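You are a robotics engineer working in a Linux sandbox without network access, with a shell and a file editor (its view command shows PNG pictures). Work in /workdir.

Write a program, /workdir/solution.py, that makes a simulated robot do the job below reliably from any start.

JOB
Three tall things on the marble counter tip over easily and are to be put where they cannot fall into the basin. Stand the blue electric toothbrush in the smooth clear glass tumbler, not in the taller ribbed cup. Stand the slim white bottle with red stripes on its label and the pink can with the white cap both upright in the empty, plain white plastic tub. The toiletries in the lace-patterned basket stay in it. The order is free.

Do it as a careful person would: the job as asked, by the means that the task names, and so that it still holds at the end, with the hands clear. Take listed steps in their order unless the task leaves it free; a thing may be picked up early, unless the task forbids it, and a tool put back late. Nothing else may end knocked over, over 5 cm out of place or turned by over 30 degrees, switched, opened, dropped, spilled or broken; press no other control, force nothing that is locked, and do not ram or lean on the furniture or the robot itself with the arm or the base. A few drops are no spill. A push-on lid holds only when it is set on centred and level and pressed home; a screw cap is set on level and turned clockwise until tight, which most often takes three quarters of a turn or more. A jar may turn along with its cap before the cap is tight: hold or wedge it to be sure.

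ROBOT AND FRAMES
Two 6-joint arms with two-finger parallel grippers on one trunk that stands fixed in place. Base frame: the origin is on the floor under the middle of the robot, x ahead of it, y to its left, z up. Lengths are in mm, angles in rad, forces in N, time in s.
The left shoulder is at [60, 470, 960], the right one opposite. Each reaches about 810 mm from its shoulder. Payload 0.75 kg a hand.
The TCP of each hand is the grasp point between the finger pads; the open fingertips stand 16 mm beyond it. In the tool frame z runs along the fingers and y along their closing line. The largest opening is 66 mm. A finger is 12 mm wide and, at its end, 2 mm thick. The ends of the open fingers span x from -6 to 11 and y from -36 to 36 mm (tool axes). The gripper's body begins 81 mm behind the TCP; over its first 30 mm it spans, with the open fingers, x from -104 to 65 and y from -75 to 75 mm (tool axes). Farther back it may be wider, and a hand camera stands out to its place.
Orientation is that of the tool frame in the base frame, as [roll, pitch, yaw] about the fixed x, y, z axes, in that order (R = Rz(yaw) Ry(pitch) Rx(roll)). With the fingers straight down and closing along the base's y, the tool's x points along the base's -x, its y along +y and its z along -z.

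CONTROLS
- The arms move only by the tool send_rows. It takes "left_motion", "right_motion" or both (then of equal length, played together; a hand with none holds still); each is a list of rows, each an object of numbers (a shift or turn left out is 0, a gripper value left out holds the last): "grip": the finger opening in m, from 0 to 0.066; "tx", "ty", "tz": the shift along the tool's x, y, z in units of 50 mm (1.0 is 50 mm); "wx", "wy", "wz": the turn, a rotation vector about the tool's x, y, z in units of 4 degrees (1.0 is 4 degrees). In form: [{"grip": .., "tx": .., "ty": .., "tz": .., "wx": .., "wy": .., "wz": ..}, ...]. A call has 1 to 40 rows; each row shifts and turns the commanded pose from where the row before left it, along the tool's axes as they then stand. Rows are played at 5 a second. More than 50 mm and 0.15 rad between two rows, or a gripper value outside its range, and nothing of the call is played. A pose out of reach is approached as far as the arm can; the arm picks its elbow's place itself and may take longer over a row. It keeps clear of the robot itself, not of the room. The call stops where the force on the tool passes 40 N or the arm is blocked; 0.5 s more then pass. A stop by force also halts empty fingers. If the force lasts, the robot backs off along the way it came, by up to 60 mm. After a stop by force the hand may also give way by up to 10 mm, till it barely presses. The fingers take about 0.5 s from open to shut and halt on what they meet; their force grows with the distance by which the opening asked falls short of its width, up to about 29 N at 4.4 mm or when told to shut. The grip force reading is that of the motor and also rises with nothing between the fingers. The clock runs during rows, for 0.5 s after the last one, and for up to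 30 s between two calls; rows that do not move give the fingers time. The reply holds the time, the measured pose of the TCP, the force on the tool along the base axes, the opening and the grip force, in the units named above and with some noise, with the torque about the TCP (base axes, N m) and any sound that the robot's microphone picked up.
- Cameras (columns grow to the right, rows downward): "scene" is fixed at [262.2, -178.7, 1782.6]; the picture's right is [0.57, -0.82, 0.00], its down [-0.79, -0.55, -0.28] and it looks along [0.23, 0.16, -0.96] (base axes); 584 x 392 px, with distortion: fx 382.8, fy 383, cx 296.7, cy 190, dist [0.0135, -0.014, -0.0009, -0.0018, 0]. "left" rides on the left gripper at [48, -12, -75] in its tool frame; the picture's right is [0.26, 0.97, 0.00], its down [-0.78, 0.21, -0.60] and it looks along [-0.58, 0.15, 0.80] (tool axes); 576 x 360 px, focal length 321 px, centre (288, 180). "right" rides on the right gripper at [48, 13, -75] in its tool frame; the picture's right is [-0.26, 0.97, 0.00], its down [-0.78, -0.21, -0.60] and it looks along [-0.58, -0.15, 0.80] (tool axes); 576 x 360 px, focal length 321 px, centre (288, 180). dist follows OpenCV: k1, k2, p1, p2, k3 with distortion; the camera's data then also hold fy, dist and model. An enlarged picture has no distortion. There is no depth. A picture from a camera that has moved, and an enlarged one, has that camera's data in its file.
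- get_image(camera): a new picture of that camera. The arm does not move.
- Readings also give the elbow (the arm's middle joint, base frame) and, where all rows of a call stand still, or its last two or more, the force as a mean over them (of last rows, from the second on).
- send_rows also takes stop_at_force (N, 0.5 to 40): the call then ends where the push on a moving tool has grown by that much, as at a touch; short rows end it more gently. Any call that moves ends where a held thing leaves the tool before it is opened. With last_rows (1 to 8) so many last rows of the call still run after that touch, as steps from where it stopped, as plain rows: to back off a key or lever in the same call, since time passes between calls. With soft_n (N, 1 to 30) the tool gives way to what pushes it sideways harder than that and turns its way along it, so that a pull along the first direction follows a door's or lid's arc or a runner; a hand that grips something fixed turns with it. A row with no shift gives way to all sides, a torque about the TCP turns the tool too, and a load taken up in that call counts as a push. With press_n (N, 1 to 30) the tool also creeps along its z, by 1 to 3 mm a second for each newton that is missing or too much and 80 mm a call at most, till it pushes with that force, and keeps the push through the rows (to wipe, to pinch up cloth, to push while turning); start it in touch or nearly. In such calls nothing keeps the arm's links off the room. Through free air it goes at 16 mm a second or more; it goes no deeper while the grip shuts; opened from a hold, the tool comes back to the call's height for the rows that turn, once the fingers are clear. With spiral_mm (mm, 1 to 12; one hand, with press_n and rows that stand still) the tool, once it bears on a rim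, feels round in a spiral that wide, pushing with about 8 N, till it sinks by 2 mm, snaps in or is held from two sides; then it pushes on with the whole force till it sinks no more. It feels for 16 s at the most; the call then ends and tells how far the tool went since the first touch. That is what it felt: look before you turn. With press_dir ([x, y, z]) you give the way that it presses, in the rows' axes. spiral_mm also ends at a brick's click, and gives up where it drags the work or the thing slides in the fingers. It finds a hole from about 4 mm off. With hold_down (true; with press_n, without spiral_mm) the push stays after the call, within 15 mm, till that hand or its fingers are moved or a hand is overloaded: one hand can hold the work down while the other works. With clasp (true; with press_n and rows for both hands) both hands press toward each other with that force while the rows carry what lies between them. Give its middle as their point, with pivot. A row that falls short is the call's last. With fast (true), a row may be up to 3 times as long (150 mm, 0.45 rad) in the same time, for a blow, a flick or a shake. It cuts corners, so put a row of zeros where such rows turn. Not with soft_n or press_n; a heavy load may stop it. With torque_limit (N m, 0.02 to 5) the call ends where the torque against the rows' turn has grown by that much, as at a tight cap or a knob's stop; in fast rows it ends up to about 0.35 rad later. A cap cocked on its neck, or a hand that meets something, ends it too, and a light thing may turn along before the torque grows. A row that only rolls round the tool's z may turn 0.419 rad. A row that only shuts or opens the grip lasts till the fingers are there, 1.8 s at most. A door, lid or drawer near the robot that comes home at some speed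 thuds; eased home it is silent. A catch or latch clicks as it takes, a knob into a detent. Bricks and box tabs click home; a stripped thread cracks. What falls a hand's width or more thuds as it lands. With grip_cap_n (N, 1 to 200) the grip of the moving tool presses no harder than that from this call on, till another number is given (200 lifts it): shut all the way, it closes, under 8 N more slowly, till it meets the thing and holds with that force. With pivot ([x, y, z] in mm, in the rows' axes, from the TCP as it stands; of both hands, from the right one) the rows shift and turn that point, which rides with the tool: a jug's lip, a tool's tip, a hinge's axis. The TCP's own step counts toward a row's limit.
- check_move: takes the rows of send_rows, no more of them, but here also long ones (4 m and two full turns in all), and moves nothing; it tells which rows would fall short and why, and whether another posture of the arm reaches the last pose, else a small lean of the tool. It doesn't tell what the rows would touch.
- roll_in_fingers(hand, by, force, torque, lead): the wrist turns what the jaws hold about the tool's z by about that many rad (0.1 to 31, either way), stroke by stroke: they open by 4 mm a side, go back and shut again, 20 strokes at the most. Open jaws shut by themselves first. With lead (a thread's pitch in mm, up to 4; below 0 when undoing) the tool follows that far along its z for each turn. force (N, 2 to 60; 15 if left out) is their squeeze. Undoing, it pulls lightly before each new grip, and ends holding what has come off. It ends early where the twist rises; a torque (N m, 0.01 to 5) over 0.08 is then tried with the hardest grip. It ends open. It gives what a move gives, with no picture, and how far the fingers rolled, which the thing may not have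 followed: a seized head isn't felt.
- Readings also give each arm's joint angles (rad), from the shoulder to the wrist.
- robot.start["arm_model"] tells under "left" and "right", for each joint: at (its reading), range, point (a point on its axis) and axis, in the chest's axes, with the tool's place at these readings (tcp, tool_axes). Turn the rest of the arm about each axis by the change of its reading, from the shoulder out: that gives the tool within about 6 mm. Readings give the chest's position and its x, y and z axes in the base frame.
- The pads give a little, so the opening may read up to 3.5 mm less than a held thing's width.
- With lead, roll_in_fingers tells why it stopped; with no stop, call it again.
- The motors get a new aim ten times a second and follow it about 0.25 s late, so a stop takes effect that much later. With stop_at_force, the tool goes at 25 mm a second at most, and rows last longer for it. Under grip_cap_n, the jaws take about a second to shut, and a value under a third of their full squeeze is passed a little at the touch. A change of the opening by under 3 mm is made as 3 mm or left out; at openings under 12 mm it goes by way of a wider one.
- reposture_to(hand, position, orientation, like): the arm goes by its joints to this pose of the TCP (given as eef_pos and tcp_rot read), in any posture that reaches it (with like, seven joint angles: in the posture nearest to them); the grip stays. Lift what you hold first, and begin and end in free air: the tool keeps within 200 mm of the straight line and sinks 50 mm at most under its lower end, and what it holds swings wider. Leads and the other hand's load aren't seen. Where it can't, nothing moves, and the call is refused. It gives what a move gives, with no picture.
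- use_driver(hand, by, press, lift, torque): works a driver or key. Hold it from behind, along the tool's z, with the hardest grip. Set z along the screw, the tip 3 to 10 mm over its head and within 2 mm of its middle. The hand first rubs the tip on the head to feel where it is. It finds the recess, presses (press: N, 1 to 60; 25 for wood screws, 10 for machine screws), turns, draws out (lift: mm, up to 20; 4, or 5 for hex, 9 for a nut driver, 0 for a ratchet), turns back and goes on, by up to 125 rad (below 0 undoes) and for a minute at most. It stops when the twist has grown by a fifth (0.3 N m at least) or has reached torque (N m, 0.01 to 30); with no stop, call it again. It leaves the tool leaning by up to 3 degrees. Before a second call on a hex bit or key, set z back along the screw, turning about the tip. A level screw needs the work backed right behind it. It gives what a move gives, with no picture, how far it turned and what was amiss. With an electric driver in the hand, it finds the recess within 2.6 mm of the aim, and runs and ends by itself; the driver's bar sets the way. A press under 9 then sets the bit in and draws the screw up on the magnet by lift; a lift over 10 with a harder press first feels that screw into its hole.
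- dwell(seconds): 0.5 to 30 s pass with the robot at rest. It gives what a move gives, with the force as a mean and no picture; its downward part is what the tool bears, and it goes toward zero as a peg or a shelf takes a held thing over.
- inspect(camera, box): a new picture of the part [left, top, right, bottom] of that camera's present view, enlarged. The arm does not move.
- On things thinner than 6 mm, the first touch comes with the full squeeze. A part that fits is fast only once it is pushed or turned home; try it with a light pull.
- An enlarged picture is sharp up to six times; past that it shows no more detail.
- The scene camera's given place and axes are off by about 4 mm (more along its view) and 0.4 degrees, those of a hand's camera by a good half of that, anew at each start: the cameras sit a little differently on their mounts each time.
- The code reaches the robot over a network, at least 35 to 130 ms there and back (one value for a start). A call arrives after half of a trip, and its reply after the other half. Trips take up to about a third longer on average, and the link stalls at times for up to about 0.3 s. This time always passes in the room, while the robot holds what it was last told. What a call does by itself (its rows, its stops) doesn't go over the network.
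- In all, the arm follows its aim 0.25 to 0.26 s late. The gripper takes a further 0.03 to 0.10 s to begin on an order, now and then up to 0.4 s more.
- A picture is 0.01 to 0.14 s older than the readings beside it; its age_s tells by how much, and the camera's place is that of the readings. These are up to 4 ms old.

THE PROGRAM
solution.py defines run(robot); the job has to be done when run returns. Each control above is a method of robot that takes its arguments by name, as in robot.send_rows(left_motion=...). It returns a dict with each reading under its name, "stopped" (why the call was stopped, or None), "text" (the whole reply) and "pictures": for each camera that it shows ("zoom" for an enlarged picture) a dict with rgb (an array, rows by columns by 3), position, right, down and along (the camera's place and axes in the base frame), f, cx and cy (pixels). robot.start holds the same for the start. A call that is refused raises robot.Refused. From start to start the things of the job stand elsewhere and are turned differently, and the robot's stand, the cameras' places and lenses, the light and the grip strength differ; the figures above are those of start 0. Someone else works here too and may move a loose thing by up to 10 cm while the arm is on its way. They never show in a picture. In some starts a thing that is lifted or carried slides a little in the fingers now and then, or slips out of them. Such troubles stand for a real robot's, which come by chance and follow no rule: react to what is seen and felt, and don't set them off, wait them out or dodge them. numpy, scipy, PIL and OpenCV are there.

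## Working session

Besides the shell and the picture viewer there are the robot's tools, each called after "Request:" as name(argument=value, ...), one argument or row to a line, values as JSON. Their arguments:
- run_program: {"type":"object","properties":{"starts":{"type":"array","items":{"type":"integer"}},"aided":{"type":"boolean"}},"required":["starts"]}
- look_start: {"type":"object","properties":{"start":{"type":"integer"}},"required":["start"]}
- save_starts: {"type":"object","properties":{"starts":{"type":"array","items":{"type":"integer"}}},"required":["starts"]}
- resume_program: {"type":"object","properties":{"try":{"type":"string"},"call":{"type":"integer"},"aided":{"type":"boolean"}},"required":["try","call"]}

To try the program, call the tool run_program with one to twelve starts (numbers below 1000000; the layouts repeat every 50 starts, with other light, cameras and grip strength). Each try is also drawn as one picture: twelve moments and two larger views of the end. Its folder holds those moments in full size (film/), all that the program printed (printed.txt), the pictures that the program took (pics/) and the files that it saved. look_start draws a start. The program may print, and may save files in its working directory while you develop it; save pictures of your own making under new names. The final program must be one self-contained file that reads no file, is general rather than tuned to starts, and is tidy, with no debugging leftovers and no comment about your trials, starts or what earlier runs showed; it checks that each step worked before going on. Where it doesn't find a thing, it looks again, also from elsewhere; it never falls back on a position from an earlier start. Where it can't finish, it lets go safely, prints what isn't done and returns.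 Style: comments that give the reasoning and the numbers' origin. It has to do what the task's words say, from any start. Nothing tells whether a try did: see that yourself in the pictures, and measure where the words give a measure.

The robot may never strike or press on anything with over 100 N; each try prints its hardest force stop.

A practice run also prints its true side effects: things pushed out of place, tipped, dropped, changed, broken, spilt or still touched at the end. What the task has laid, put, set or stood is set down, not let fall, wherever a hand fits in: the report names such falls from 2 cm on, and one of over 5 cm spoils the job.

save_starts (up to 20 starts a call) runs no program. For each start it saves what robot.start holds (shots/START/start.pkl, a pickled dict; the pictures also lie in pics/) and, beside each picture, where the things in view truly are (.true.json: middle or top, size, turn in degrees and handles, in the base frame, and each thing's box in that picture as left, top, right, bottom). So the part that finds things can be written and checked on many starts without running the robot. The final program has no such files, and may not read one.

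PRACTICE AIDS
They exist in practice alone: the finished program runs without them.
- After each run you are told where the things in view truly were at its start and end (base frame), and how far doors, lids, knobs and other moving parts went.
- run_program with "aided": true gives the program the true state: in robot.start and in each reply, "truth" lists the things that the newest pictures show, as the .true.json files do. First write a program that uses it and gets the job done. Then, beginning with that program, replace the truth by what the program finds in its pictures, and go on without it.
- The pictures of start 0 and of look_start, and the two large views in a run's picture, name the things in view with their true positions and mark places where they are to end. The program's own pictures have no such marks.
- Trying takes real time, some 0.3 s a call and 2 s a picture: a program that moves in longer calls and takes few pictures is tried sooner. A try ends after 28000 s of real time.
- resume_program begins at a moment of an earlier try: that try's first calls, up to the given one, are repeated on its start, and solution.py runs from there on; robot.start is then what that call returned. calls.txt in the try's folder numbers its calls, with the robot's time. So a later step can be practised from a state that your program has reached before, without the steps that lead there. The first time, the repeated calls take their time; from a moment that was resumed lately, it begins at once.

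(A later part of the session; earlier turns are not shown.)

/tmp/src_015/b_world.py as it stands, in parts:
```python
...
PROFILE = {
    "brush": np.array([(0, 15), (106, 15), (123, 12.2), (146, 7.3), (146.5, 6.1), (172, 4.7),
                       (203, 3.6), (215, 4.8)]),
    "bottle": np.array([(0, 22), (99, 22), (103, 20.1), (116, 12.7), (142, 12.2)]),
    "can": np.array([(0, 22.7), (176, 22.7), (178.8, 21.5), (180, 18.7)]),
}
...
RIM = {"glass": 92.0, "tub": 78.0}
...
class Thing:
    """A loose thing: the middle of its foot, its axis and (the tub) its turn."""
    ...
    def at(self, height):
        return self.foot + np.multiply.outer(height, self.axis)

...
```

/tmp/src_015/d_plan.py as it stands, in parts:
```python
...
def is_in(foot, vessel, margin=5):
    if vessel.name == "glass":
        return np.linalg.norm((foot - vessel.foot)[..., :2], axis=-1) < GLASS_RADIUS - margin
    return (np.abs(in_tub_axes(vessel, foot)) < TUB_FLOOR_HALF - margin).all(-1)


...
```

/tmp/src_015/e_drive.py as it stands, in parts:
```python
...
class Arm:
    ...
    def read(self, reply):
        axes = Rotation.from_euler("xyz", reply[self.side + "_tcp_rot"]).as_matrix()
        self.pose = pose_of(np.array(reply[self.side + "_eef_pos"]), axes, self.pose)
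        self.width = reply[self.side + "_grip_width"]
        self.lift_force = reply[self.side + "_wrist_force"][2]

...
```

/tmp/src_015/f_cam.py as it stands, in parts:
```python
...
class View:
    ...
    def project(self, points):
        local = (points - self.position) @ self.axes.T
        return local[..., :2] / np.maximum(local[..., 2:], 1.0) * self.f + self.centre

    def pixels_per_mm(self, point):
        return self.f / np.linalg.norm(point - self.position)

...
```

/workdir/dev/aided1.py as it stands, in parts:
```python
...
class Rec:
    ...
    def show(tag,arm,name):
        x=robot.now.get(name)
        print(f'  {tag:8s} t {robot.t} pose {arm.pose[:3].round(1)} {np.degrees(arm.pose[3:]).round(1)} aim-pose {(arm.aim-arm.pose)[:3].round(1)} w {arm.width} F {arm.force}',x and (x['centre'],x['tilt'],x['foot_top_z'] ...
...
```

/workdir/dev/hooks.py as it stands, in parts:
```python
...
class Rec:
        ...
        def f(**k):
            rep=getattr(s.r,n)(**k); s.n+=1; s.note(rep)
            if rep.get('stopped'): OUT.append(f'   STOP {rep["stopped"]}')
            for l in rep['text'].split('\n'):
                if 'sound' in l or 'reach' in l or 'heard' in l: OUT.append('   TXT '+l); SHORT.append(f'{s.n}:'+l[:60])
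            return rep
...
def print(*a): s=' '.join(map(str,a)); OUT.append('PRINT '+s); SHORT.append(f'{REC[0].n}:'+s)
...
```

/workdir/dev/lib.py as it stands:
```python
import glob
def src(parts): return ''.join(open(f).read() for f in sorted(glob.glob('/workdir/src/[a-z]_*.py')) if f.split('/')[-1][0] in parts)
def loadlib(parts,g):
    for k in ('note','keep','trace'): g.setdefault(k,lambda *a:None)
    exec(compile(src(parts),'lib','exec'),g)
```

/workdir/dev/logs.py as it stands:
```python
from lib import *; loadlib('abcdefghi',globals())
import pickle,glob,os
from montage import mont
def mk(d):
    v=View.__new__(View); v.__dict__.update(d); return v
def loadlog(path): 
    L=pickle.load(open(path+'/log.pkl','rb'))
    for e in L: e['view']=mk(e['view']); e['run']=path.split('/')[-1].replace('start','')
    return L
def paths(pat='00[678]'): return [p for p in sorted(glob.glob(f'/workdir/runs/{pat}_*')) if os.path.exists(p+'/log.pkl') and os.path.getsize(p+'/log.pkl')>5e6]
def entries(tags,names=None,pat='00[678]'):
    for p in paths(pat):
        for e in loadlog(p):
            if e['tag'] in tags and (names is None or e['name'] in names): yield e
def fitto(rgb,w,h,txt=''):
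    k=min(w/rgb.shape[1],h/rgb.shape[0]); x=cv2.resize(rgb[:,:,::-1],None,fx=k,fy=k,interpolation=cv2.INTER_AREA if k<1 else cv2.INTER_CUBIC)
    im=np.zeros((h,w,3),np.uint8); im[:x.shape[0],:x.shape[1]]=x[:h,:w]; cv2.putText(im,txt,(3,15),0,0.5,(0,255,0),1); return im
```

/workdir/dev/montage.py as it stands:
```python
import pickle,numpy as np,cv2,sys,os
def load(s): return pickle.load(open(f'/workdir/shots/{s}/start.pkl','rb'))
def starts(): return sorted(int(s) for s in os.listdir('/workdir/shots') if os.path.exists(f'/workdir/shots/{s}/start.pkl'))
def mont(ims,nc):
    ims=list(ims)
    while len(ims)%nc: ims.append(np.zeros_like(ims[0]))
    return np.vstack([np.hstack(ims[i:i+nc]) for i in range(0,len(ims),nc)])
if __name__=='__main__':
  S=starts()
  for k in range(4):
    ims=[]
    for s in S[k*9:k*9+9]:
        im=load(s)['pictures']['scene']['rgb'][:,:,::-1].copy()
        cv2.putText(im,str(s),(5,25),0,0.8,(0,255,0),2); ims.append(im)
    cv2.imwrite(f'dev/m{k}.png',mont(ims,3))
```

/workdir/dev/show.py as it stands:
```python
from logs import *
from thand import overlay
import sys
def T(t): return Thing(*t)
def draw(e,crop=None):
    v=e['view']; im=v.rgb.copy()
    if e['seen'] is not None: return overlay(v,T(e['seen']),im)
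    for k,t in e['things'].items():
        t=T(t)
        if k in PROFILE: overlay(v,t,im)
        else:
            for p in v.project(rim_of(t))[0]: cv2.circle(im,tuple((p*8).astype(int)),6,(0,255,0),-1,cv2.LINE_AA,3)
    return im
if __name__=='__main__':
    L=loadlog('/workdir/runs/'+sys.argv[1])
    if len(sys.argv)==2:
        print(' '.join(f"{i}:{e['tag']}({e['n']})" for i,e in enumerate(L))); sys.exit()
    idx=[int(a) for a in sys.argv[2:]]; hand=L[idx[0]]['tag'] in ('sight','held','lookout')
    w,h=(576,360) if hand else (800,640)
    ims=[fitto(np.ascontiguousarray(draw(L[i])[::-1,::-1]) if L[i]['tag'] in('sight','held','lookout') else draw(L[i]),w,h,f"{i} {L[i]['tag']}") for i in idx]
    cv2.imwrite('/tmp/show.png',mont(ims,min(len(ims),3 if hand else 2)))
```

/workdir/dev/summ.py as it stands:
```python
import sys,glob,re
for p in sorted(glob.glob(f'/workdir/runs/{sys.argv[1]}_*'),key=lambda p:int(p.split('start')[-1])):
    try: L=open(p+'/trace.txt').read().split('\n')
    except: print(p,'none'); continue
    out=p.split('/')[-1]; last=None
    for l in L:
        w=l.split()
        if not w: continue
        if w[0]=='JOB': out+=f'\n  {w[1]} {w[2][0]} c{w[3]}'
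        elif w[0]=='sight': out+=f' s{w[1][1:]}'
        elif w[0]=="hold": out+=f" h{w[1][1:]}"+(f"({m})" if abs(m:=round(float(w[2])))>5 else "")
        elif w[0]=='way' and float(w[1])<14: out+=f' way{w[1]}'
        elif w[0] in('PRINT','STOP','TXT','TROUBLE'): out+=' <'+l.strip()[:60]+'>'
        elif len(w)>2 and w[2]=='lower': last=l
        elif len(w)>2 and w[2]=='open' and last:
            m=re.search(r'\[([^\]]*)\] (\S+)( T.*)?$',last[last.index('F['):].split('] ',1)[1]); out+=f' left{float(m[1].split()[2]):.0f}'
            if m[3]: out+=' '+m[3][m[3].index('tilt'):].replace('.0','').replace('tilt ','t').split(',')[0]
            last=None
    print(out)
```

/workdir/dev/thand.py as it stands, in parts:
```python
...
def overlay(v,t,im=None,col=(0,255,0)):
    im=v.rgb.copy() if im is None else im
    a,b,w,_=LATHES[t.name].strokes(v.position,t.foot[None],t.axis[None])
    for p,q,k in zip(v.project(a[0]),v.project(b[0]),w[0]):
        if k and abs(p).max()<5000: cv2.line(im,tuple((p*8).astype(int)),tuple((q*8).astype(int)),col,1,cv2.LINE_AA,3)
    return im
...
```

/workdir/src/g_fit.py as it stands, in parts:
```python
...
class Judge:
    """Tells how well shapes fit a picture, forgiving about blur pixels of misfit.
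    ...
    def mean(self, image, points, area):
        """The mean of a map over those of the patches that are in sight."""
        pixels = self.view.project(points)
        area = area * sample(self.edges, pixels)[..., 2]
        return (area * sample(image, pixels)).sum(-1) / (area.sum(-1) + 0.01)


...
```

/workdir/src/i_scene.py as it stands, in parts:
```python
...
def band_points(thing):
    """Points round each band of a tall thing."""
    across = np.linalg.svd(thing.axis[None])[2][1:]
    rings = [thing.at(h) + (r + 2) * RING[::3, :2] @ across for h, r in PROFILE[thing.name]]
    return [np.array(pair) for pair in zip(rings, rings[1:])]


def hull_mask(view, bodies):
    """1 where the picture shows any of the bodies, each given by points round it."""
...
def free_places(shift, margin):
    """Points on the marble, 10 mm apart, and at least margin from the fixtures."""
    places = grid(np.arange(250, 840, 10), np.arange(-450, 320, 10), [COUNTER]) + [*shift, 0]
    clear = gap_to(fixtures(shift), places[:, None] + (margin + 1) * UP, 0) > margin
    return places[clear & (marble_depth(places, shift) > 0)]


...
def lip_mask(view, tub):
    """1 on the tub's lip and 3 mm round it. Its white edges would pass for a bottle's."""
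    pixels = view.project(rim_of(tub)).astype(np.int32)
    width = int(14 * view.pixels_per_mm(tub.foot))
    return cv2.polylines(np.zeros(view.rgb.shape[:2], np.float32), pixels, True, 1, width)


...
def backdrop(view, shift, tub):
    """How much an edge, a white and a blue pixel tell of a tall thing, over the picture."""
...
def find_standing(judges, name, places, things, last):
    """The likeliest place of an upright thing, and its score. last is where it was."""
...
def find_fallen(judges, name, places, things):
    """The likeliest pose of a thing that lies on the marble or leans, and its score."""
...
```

```bash
cd /workdir/dev; python summ.py 016 | cut -c1-330 | head -120
```

```text
016_start61
  bottle l c0.23 s.25 s.32 s.33 s.31 h.20 h.21 h.19 h.18 h.17 <PRINT DROP bottle 0.2> <TROUBLE the held thing left the tool 0 T[460.0, -92.0, 921.0> <PRINT the held thing left the tool; looking again>
  can r c0.13 s.46 s.47 s.47 s.51 h.44 h.40 h.38 h.43 h.43 h.41 <TROUBLE the can does not come to rest at its place 0 T[457.0> h.42 h.43 h.40 left-0 t0 z[895 <PRINT the can does not come to rest at its place; looking ag>
  can r c0.14 s.48 s.48 s.53 s.51 h.42 h.39 h.47 h.38 h.41 <TROUBLE the can does not come to rest at its place 0 T[443.0> h.40 h.35 h.42 left1 t1 z[895 <PRINT the can does not come to rest at its place; looking ag>
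  can r c0.17 s.50 s.54 s.53 s.51 h.46 h.38 h.46 h.39 h.44 <TROUBLE the can does not come to rest at its place 0 T[441.0> h.41 h.41 h.43 left0 t2 z[895 <PRINT the can does not come to rest at its place; looking ag>
  can r c0.17 s.48 s.47 s.49 s.46 h.36 way12.08 h.36 h.36 h.39 h.40 h.35 <TROUBLE the can does not come to rest at its place 0 T[459.0> h.32 h.31 h.30 left-0 t2 z[895 <PRINT the can does not come to rest at its place; looking ag>
  can r c0.24 s.50 s.55 s.52 s.52 h.47 h.41 h.45 h.45 h.40 <TROUBLE the can does not come to rest at its place 0 T[439.0> h.43 h.42 h.46 left-0 t2 z[895 <PRINT the can does not come to rest at its place; looking ag>
  can r c0.18 s.48 s.49 s.50 s.52 h.45 h.44 h.46 h.45 h.46 h.47 <TROUBLE the can does not come to rest at its place 0 T[460.0> h.45 h.43 h.43 left-1 t1 z[895 <PRINT the can does not come to rest at its place; looking ag>
  can r c0.18 s.48 s.48 s.53 s.53 h.45 h.45 h.44 h.44 h.41 <TROUBLE the can does not come to rest at its place 0 T[443.0> h.42 h.45 h.43 left-0 t1 z[895 <PRINT the can does not come to rest at its place; looking ag>
  can r c0.20 s.48 s.51 s.53 s.54 h.42 h.42 h.44 h.36 h.42 <TROUBLE the can does not come to rest at its place 0 T[440.0> h.48 h.46 h.44 left-0 t2 z[895 <PRINT the can does not come to rest at its place; looking ag>
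  can r c0.28 s.47 s.54 s.53 s.52 h.42 h.43 h.48 h.41 h.40 <TROUBLE the can does not come to rest at its place 0 T[439.0> h.45 h.40 h.42 left-0 t3 z[894 <PRINT the can does not come to rest at its place; looking ag>
  can r c0.38 s.46 s.47 s.44 s.45 h.32 way13.56 h.33 h.36 h.35 h.36 h.40 h.37 <TROUBLE the can does not come to rest at its place 0 T[459.0> h.31 h.34 h.30 left-0 t2 z[895 <PRINT the can does not come to rest at its place; looking ag>
  brush r c0.90 s.44 s.44 s.44 s.49 h.44 h.46 h.37 h.43 left-3 t0 z[907 s.42
  can r c0.85 s.49 s.52 s.50 s.48 h.41 way10.23 h.42 h.39 h.44 h.45 h.48 h.50 <TROUBLE the can does not come to rest at its place 0 T[470.0> way12.23 h.47 way12.23 h.42 way12.23 h.43 way11.76 h.42 way12.22 h.44 way12.08 h.42 way12.23 h.45 way12.23 h.43 way12.14 h.42 way12.00 h.43 way11.76 h.42 way12.23 h.45 way12.23 h.45 way12.2
  can r c0.33 way13.79 s.51 s.56 s.54 s.52 h.45 h.41 h.43 h.48 h.46 h.49 <TROUBLE the can does not come to rest at its place 0 T[438.0> h.46 h.43 h.45 h.43 left-1 t1 z[895 <PRINT the can does not come to rest at its place; looking ag>
  can r c0.45 s.49 s.52 s.52 s.55 h.41 h.41 h.46 h.44 h.47 <TROUBLE the can does not come to rest at its place 0 T[440.0> h.41 h.43 h.36 h.38 h.40 h.42 h.40 h.43 h.43 h.40 h.39 h.39 h.42 h.41 h.42 h.42 h.38 h.37 h.40 h.40 <PRINT the hand does not get to its place> left0 t0 z[895 <PRINT the can does not come to rest at its place;
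  can r c0.17 s.48 s.48 s.49 s.47 h.44 way13.70 h.43 h.43 h.46 h.45 h.43 h.44 <TROUBLE the can does not come to rest at its place 0 T[440.0> h.45 h.41 h.41 h.39 left-0 t0 z[895 <PRINT the can does not come to rest at its place; looking ag>
  can r c0.26 s.47 s.49 s.46 s.44 h.41 h.39 h.44 h.43 h.47 h.40 h.41 <TROUBLE the can does not come to rest at its place 0 T[456.0> h.44 h.37 h.38 h.39 h.39 h.38 h.40 h.38 h.40 h.40 h.39 h.39 h.40 h.39 h.39 h.38 h.36 h.37 h.39 h.37 <PRINT the hand does not get to its place> left0 t1 z[895 <PRINT the can does not come to rest at 
  can r c0.14 s.42 s.44 s.39 s.39 h.31 way13.32 h.33 h.32 h.37 h.38 h.40 h.39 <TROUBLE the can does not come to rest at its place 0 T[457.0> h.37 h.32 h.36 h.35 left0 t1 z[895 <PRINT the can does not come to rest at its place; looking ag> <PRINT Not done: the bottle is not seen standing in the tub.> <PRINT Not done: the can is n
016_start62
  brush r c0.08 s.35 s.40 s.39 s.41 h.27 h.31 h.33 h.33 left2 t3 z[907 s.43
  can r c0.07 s.49 s.48 s.42 s.42 h.35 h.36 h.44 left-3 t0 z[899 s.41
  bottle l c0.04 s.27 s.28 s.34 s.35 h.34 h.30 h.26 h.28 <PRINT DROP bottle 0.2> <TROUBLE the held thing left the tool 0 T[401.0, -118.0, 970.> <PRINT the held thing left the tool; looking again>
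  bottle r c0.03 s.27 s.30 s.30 s.29 h.23 way11.69 way11.69 h.25 h.21 left1 t3 z[898 s.28
016_start63
  brush r c0.15 s.38 s.38 s.37 s.34 s.39 h.33 h.27 h.32 h.28(6) left-1 t3 z[907 s.38
  can l c0.14 s.40 s.44 s.46 s.42 h.34 way12.08 h.36 h.34 h.37 h.37 left1 t1 z[899 s.41
  bottle l c0.06 s.22 s.23 s.18 s.19 h.23 way13.05 h.15 h.14 <TXT heard: thud> <PRINT DROP bottle 0.2> <TROUBLE the held thing left the tool 0 T[502.0, 69.0, 970.0]> <PRINT the held thing left the tool; looking again>
  bottle l c0.20 s.27 s.28 s.27 s.23 h.14 way2.37 way2.37 h.11(7) h.11(7) left-2 t1 z[899 s.23
016_start64
  bottle l c0.14 s.18 s.19 s.22 s.18 h.19 h.14 h.14 left-0 t2 z[899 s.23
  can r c0.12 s.45 s.47 s.48 s.52 h.42 way5.35 h.42 h.39 h.41 h.40 h.42 <TXT heard: thud> <PRINT DROP can 0.0> <TROUBLE the held thing left the tool 0 T[510.0, -44.0, 989.0> <PRINT the held thing left the tool; looking again>
  can r c0.12 s.35 s.48 s.53 s.54 h.41 way3.52 way3.52 h.44 h.46 left1 t1 z[899 s.49
  brush r c0.00 s.27 s.43 s.49 s.52 h.40 h.38 h.37 left-1 t0 z[907 s.40
016_start65
  brush r c0.22 s.31 s.36 s.39 s.39 h.34 h.35 h.39 h.32 left1 t2 z[907 s.32
  bottle l c0.24 s.25 s.28 s.29 s.27 h.24 h.20 h.23 h.16 left-5 t1 z[899 s.22
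  can r c0.21 s.41 s.40 s.46 s.45 h.42 h.44 h.46 h.41 h.42 <PRINT DROP can 0.2> <TROUBLE the held thing left the tool 0 T[517.0, 14.0, 965.0]> <PRINT the held thing left the tool; looking again>
  can r c-1.86 way-3.08 s.39 s.43 s.43 s.43 s.43 s.38 s.44 h.32(-7) way-34.30 <STOP stopped in row 4 (right hand): the force on the tool pa> <PRINT the right arm was stopped: stopped in row 4 (right han> h.35 way-24.06 h.33 way-30.32 h.36(-6) way-18.17 h.39 h.43(-6) h.39(-6) left-4 t4 z[894 s.39 way13.81
  can r c0.01 s.40 s.43 s.39 s.37 h.35 way10.37 h.38 h.34 h.37 left-0 t0 z[899 s.40
016_start66
  brush r c0.07 s.38 s.40 s.43 s.46 h.42 way13.88 h.36 h.35 left-1 t0 z[907 s.40
  can l c0.05 s.40 s.42 s.44 s.40 h.31 way6.74 h.36 h.38 h.33 <PRINT DROP can 0.2> <TROUBLE the held thing left the tool 0 T[464.0, 37.0, 964.0]> <PRINT the held thing left the tool; looking again>
  can r c-2.44 way-2.14 s.48 s.52 s.52 s.47 s.46 s.45 s.47 s.46 s.45 s.44 <STOP stopped in row 4 (right hand): the force on the tool pa> <PRINT the right arm was stopped: stopped in row 4 (right han> way-16.99
  can r c-2.46 way-2.42 s.46 s.50 s.50 s.50 s.46 s.46 s.46 s.47 h.46(-6) way-0.99 h.48(-6) h.42(-6) h.50(-11) h.38(-10) left6 t10 z[894 s.43
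  bottle l c0.03 s.21 s.23 s.24 s.21 <STOP stopped in row 5 (left hand): the held thing left the t> <TROUBLE the left arm was stopped: stopped in row 5 (left han> <STOP stopped in row 1 (left hand): the held thing left the t> <PRINT the left arm was stopped: stopped in row 1 (left hand)>
  bottle l c0.04 s.21 s.26 s.29 s.27 h.15 h.23 h.14 h.12 left-1 t1 z[899 s.24
  can r c0.01 s.38 s.34 s.32 s.30 h.28 h.28 h.30 h.32(6) left-1 t1 z[899 s.39
016_start67
  brush r c0.10 s.33 s.40 s.39 s.41 h.31 h.30 h.26 left-2 t1 z[907 s.41
  can r c0.10 s.44 s.43 s.38 s.45 h.37 way12.66 h.38 h.39 h.38 h.42 left-1 t2 z[899 s.48
  bottle l c0.04 s.17 s.22 s.25 s.26 h.17 h.24 h.15 h.11 <TXT heard: thud> <PRINT DROP bottle 0.0> <TROUBLE the held thing left the tool 0 T[460.0, -78.0, 956.0> <PRINT the held thing left the tool; looking again>
  bottle r c0.03 s.11 s.13 s.17 s.16 s.13 s.17 s.19 <PRINT the fingers did not close on the bottle; looking again>
016_start68
  bottle l c0.96 s.25 s.31 s.30 s.32 h.20 h.16 h.14 h.20 <TXT heard: thud> <PRINT DROP bottle 0.0> <TROUBLE the held thing left the tool 0 T[537.0, -123.0, 960.> <PRINT the held thing left the tool; looking again>
  bottle r c0.76 s.05 s.07 <PRINT the bottle is not before the fingers; looking again>
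  can r c0.68 s.43 s.50 s.51 s.49 h.40 way13.81 h.33 h.40 h.37 left2 t1 z[899 s.46
  brush r c0.01 s.37 s.44 s.47 s.46 h.27 way13.86 h.23 h.24 h.30 left0 t1 z[907 s.39 <PRINT Not done: the bottle is not seen standing in the tub.>
016_start69
  can l c0.37 s.42 s.49 s.49 s.43 h.36 h.38 h.36 left-2 t2 z[898 s.50
  brush r c0.10 s.25 s.40 s.45 s.44 h.31 h.34 h.33 left-0 t1 z[907 s.37
  bottle l c0.10 s.27 s.30 s.27 s.21 h.18 h.20 h.21 h.20 h.21 <PRINT DROP bottle 0.2> <TROUBLE the held thing left the tool 0 T[502.0, 43.0, 955.0]> <PRINT the held thing left the tool; looking again>
  bottle r c0.06 s.08 s.06 <PRINT the bottle is not before the fingers; looking again>
  bottle r c-0.37 s.07 s.16 s.19 s.19 <PRINT the bottle is not before the fingers; looking again>
  bottle r c-2.04 s.06 s.15 s.14 <PRINT the bottle is not before the fingers; looking again>
  bottle r c-1.91 s.10 s.06 <PRINT the bottle is not before the fingers; looking again>
  bottle r c-2.03 s.10 s0.01 <PRINT the bottle is not before the fingers; looking again> <PRINT Not done: the bottle is not seen standing in the tub.>
016_start70
  bottle l c0.72 s.16 s.21 s.19 s.20 h.06(35) <TROUBLE the bottle slid in the fingers 0 T[518.0, 176.0, 966> <STOP stopped in row 1 (left hand): the held thing left the t> <PRINT the left arm was stopped: stopped in row 1 (left hand)> <PRINT the bottle slid in the fingers; looking again>
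  bottle l c0.73 s.19 s.21 s.20 s.23 h.11 h.14 h.18 left-1 t0 z[899 s.24
  can r c0.69 s.43 s.46 s.46 s.48 h.37 way5.15 h.40 way6.72 <STOP stopped in row 4 (right hand): the force on the tool pa> <PRINT the right arm was stopped: stopped in row 4 (right han> h.40 way10.69 h.39 way0.72 h.39 way8.71 h.40 way13.76 h.45 h.42 h.45 left7 t0 z[899 s.45
  brush r c0.03 s.34 s.48 s.53 s.57 h.42 h.41 h.40 h.40 <TXT heard: thud> <PRINT DROP brush 0.0> <TROUBLE the held thing left the tool 0 T[597.0, -109.0, 1015> <PRINT the held thing left the tool; looking again>
  brush r c0.03 s.36 s.47 s.47 s.49 h.39 way12.61 way12.61 h.38 left2 t1 z[907 s.46
016_start71
  bottle l c0.72 s.25 s.28 s.27 s.26 h.16 h.19 h.20 h.17 <TXT heard: thud> <PRINT DROP bottle 0.0> <TROUBLE the held thing left the tool 0 T[504.0, -45.0, 951.0> <PRINT the held thing left the tool; looking again>
  can r c0.45 s.43 s.49 s.45 s.44 h.40 h.36 h.33 h.34 h.33 h.25(6) left9 t11 z[897 s.37
  brush r c0.01 s.38 s.46 s.52 s.53 h.43 h.48 h.41 h.39 left1 t1 z[907 s.44 <PRINT Not done: the bottle is not seen standing in the tub.>
016_start72
  can r c0.15 s.40 s.40 s.37 s.37 h.36 h.37 h.36 h.40 h.35 left1 t1 z[899 s.38
  brush r c0.05 s.28 s.39 s.41 s.42 h.39 h.36 h.41 h.33 <PRINT DROP brush 0.0> <TROUBLE the held thing left the tool 0 T[530.0, -260.0, 1014> <PRINT the held thing left the tool; looking again>
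  bottle l c0.05 s.22 s.28 s.26 s.30 h.15 h.18 h.16 left-4 t1 z[899 s.23
  brush r c0.01 s.28 s.43 s.48 s.44 h.26 way5.72 way5.72 h.25 h.25 left0 t0 z[907 s.43
```

```bash
cd /workdir/dev; cat > /tmp/v3.py <<'E'
import sys; sys.path.insert(0,'/workdir/dev')
from logs import *
from show import draw
import re
ims=[]
for s in (61,62,63,67,68,69,71,64,65,66):
    p=f'/workdir/runs/016_start{s}'
    n=int(re.search(r'(\d+):DROP',open(p+'/printed.txt').read())[1])
    L=loadlog(p); i,e=next((i,e) for i,e in enumerate(L) if e['tag']=='survey' and e['n']>n)
    v=e['view']; T=e['truth']; t=Thing(*e['things']['tub']); im=draw(e)
    c=v.project(t.at(60)).astype(int); h=int(130*v.pixels_per_mm(t.foot))
    a=np.pad(im,((h,h),(h,h),(0,0)))[c[1]:c[1]+2*h,c[0]:c[0]+2*h]
    ims.append(fitto(a,380,380,f"{s} #{i} tilt b{T['bottle']['tilt']} c{T['can']['tilt']}"))
    print(s,i,T['bottle']['centre'],T['bottle']['tilt'],e['things'].get('bottle'))
    del L
cv2.imwrite('/tmp/show.png',mont(ims,5))
E
python /tmp/v3.py
```

```text
61 14 [460.0, -92.0, 921.0] 90 None
62 39 [402.0, -117.0, 970.0] 0 ('bottle', array([ 402.71178276, -113.89479889,  899.        ]), array([0., 0., 1.]), 0.0)
63 41 [502.0, 69.0, 970.0] 0 ('bottle', array([494.57085413,  68.29018412, 899.        ]), array([0., 0., 1.]), 0.0)
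67 39 [460.0, -78.0, 956.0] 55 None
68 12 [537.0, -123.0, 960.0] 50 ('bottle', array([513.25237344, -73.65113395, 899.        ]), array([0., 0., 1.]), 0.0)
69 39 [502.0, 43.0, 955.0] 57 ('bottle', array([445.31406795,  69.38897458, 895.        ]), array([0., 0., 1.]), 0.0)
71 12 [504.0, -45.0, 951.0] 61 None
64 27 [484.0, 9.0, 970.0] 0 ('bottle', array([4.77734274e+02, 3.49520498e-01, 8.99000000e+02]), array([0., 0., 1.]), 0.0)
65 43 [510.0, 71.0, 969.0] 34 ('bottle', array([527.52584714,  17.27673657, 899.        ]), array([0., 0., 1.]), 0.0)
66 24 [533.0, 242.0, 966.0] 0 ('bottle', array([528.99678128, 237.29715658, 895.        ]), array([0., 0., 1.]), 0.0)
```

View /tmp/show.png

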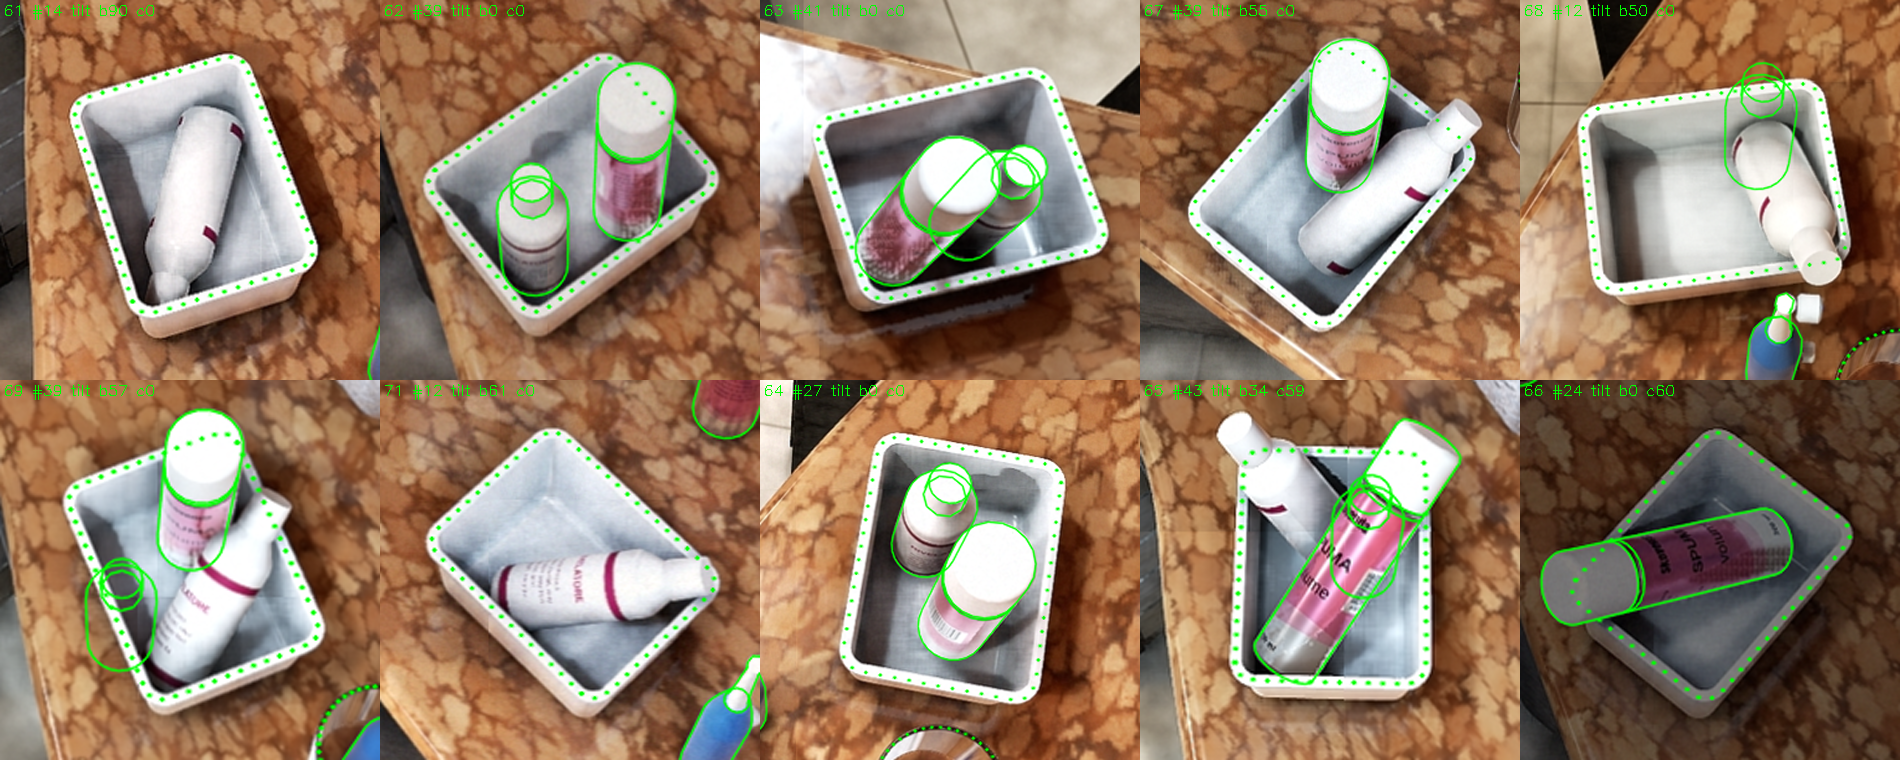

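```bash
cd /workdir/dev; cat > tlean0.py <<'E'
# cache of survey pictures that matter for fallen things
from logs import *
import re
out=[]; seenk=set()
for p in paths('01[123456]'):
    if '016_start61' in p: 
        L=loadlog(p)[:400]
    else: L=loadlog(p)
    for i,e in enumerate(L):
        if e['tag']!='survey' or not {'tub','glass'}<=e['things'].keys(): continue
        T=e['truth']
        key=(p,)+tuple((tuple((np.array(T[n]['centre'])/40).round()),round(T[n]['tilt']/20)) for n in PROFILE if n in T)
        if key in seenk: continue
        seenk.add(key)
        d=dict(e,i=i,view={k:e['view'].__dict__[k] for k in('rgb','position','axes','f','centre','size')})
        fn=f"/tmp/sv/{e['run']}_{i}.pkl"; pickle.dump(d,open(fn,'wb'))
        out.append((fn,{n:(T[n]['centre'],T[n]['tilt']) for n in PROFILE if n in T}))
    del L
pickle.dump(out,open('/tmp/sv/index.pkl','wb')); print(len(out))
for fn,T in out:
    if any(t>15 and c[2]>880 for c,t in T.values()): print(fn,{n:v for n,v in T.items() if v[1]>15})
E
mkdir -p /tmp/sv; df -h /tmp | tail -1; ls -la ../runs/016_start61/log.pkl; time python tlean0.py
```

```text
/dev/vda        252G  9.0G   73G  12% /
-rw-r--r-- 1 agent agent 301017435 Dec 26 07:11 ../runs/016_start61/log.pkl
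274
/tmp/sv/012_52_28.pkl {'bottle': ([524.0, 49.0, 917.0], 90)}
/tmp/sv/012_52_58.pkl {'bottle': ([524.0, 49.0, 917.0], 90)}
/tmp/sv/014_0_20.pkl {'can': ([559.0, -96.0, 918.0], 90)}
/tmp/sv/014_0_32.pkl {'can': ([559.0, -96.0, 918.0], 90)}
/tmp/sv/014_1_37.pkl {'brush': ([508.0, -169.0, 910.0], 90)}
/tmp/sv/014_14_19.pkl {'can': ([710.0, -153.0, 917.0], 90)}
/tmp/sv/014_7_33.pkl {'bottle': ([564.0, 114.0, 917.0], 90)}
/tmp/sv/014_7_47.pkl {'bottle': ([559.0, 163.0, 917.0], 90)}
/tmp/sv/015_15_20.pkl {'bottle': ([526.0, 210.0, 917.0], 90)}
/tmp/sv/016_61_14.pkl {'bottle': ([460.0, -92.0, 921.0], 90)}
/tmp/sv/016_61_143.pkl {'bottle': ([461.0, -92.0, 921.0], 90)}
/tmp/sv/016_61_215.pkl {'bottle': ([461.0, -92.0, 921.0], 90)}
/tmp/sv/016_61_253.pkl {'bottle': ([461.0, -92.0, 921.0], 90)}
/tmp/sv/016_61_273.pkl {'bottle': ([461.0, -92.0, 921.0], 90)}
/tmp/sv/016_61_366.pkl {'bottle': ([461.0, -91.0, 921.0], 90)}
/tmp/sv/016_65_43.pkl {'bottle': ([510.0, 71.0, 969.0], 34), 'can': ([517.0, 15.0, 965.0], 59)}
/tmp/sv/016_65_60.pkl {'bottle': ([486.0, 50.0, 970.0], 31)}
/tmp/sv/016_65_73.pkl {'bottle': ([487.0, 50.0, 970.0], 31)}
/tmp/sv/016_66_24.pkl {'can': ([464.0, 37.0, 964.0], 60)}
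/tmp/sv/016_67_39.pkl {'bottle': ([460.0, -78.0, 956.0], 55)}
/tmp/sv/016_68_12.pkl {'bottle': ([537.0, -123.0, 960.0], 50)}
/tmp/sv/016_68_31.pkl {'bottle': ([536.0, -123.0, 960.0], 50)}
/tmp/sv/016_68_46.pkl {'bottle': ([536.0, -123.0, 960.0], 50)}
/tmp/sv/016_69_39.pkl {'bottle': ([502.0, 43.0, 955.0], 57)}
/tmp/sv/016_69_58.pkl {'bottle': ([515.0, 20.0, 955.0], 56)}
/tmp/sv/016_71_12.pkl {'bottle': ([504.0, -45.0, 951.0], 61)}
/tmp/sv/016_71_30.pkl {'bottle': ([502.0, -46.0, 951.0], 61)}
/tmp/sv/016_71_46.pkl {'bottle': ([502.0, -46.0, 951.0], 61)}
real	0m3.076s
user	0m0.785s
sys	0m2.040s
```

```bash
cd /workdir/dev; cat > tlean1.py <<'E'
from logs import *
import logs,sys
from multiprocessing import Pool
from thand import overlay
cv2.setNumThreads(1)
np.set_printoptions(suppress=True,precision=2,linewidth=200)
IDX=pickle.load(open('/tmp/sv/index.pkl','rb'))
def one(fn):
    e=pickle.load(open(fn,'rb')); v=mk(e['view']); n='bottle'; T=e['truth'][n]; shift=e['shift']; c=np.array(T['centre'])
    th={k:Thing(*t) for k,t in e['things'].items()}; ves={k:th[k] for k in RIM}; tub=ves['tub']
    w=backdrop(v,shift,tub); places=free_places(shift,10); blurs=2*v.pixels_per_mm(places.mean(0)),0.8
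    places=places[is_in(places,tub,-25)]
    seen=1-lip_mask(v,tub)
    oth={k:t for k,t in th.items() if k in PROFILE and k!=n}
    for t in oth.values(): seen=seen*(1-hull_mask(v,band_points(t)))
    J=[Judge(v,b,*w,seen) for b in blurs]; things={**ves,**oth}
    s,qs=find_standing(J,n,places,things,None); f,qf=find_fallen(J,n,places,things)
    im=v.rgb.copy(); overlay(v,f,im)
    cc=v.project(tub.at(60)).astype(int); h=int(130*v.pixels_per_mm(tub.foot))
    a=np.pad(im,((h,h),(h,h),(0,0)))[cc[1]:cc[1]+2*h,cc[0]:cc[0]+2*h]
    return dict(fn=fn[8:-4],tilt=T['tilt'],intub=bool(is_in(c,tub,-25)),qs=qs,qf=qf+logs.FALLEN_DOUBT,df=np.linalg.norm(f.at(71)-c),ft=np.degrees(np.arccos(f.axis[2])),im=fitto(a,300,300,f'{fn[8:-4]} {qf+logs.FALLEN_DOUBT:.2f}'))
if __name__=='__main__':
    R=Pool(2).map(one,[fn for fn,T in IDX if 'bottle' in T],chunksize=4)
    A=[r for r in R if r['intub'] and r['tilt']>15]
    for r in A: print(r['fn'],r['tilt'],f"qs {r['qs']:.2f} qf {r['qf']:.2f} df {r['df']:.0f} ft {r['ft']:.0f}")
    G=sorted([r for r in R if not r['intub']],key=lambda r:-r['qf'])[:8]
    print('ghosts',[(r['fn'],round(float(r['qf']),2)) for r in G])
    S=sorted([r for r in R if r['intub'] and r['tilt']<=15],key=lambda r:r['qs']-r['qf'])[:8]
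    print('standing',[(r['fn'],round(float(r['qs']),2),round(float(r['qf']),2),round(r['ft'])) for r in S])
    u={r['fn'][:6]:r for r in A}
    cv2.imwrite('/tmp/show.png',mont([r['im'] for r in list(u.values())[:6]+G[:6]+S[:6]],6))
E
time python tlean1.py
```

```text
016_61_14 90 qs 0.14 qf 0.40 df 25 ft 90
016_61_143 90 qs 0.13 qf 0.40 df 24 ft 90
016_61_215 90 qs 0.15 qf 0.40 df 24 ft 90
016_61_253 90 qs 0.14 qf 0.41 df 24 ft 90
016_61_273 90 qs 0.15 qf 0.40 df 24 ft 90
016_61_366 90 qs 0.14 qf 0.41 df 24 ft 90
016_65_43 34 qs 0.14 qf 0.35 df 64 ft 90
016_65_60 31 qs 0.18 qf 0.36 df 58 ft 90
016_65_73 31 qs 0.15 qf 0.34 df 6 ft 36
016_67_39 55 qs 0.15 qf 0.33 df 43 ft 90
016_68_12 50 qs 0.12 qf 0.38 df 48 ft 89
016_68_31 50 qs 0.12 qf 0.34 df 47 ft 89
016_68_46 50 qs 0.12 qf 0.35 df 47 ft 88
016_69_39 57 qs 0.21 qf 0.35 df 41 ft 90
016_69_58 56 qs 0.25 qf 0.38 df 42 ft 90
016_71_12 61 qs 0.18 qf 0.30 df 36 ft 90
016_71_30 61 qs 0.18 qf 0.30 df 37 ft 90
016_71_46 61 qs 0.18 qf 0.30 df 37 ft 90
ghosts [('012_52_28', 0.73), ('012_52_58', 0.73), ('011_22_35', 0.38), ('012_33_0', 0.36), ('011_22_22', 0.34), ('012_33_13', 0.34), ('014_2_42', 0.33), ('011_22_0', 0.33)]
standing [('015_15_71', 0.2, 0.25, 90), ('015_4_41', 0.29, 0.32, 90), ('015_6_53', 0.35, 0.37, 90), ('015_15_47', 0.22, 0.25, 86), ('015_6_40', 0.35, 0.38, 90), ('011_26_39', 0.31, 0.34, 90), ('016_63_41', 0.3, 0.32, 90), ('012_33_39', 0.36, 0.37, 90)]
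real	3m54.195s
user	7m37.392s
sys	0m4.465s
```

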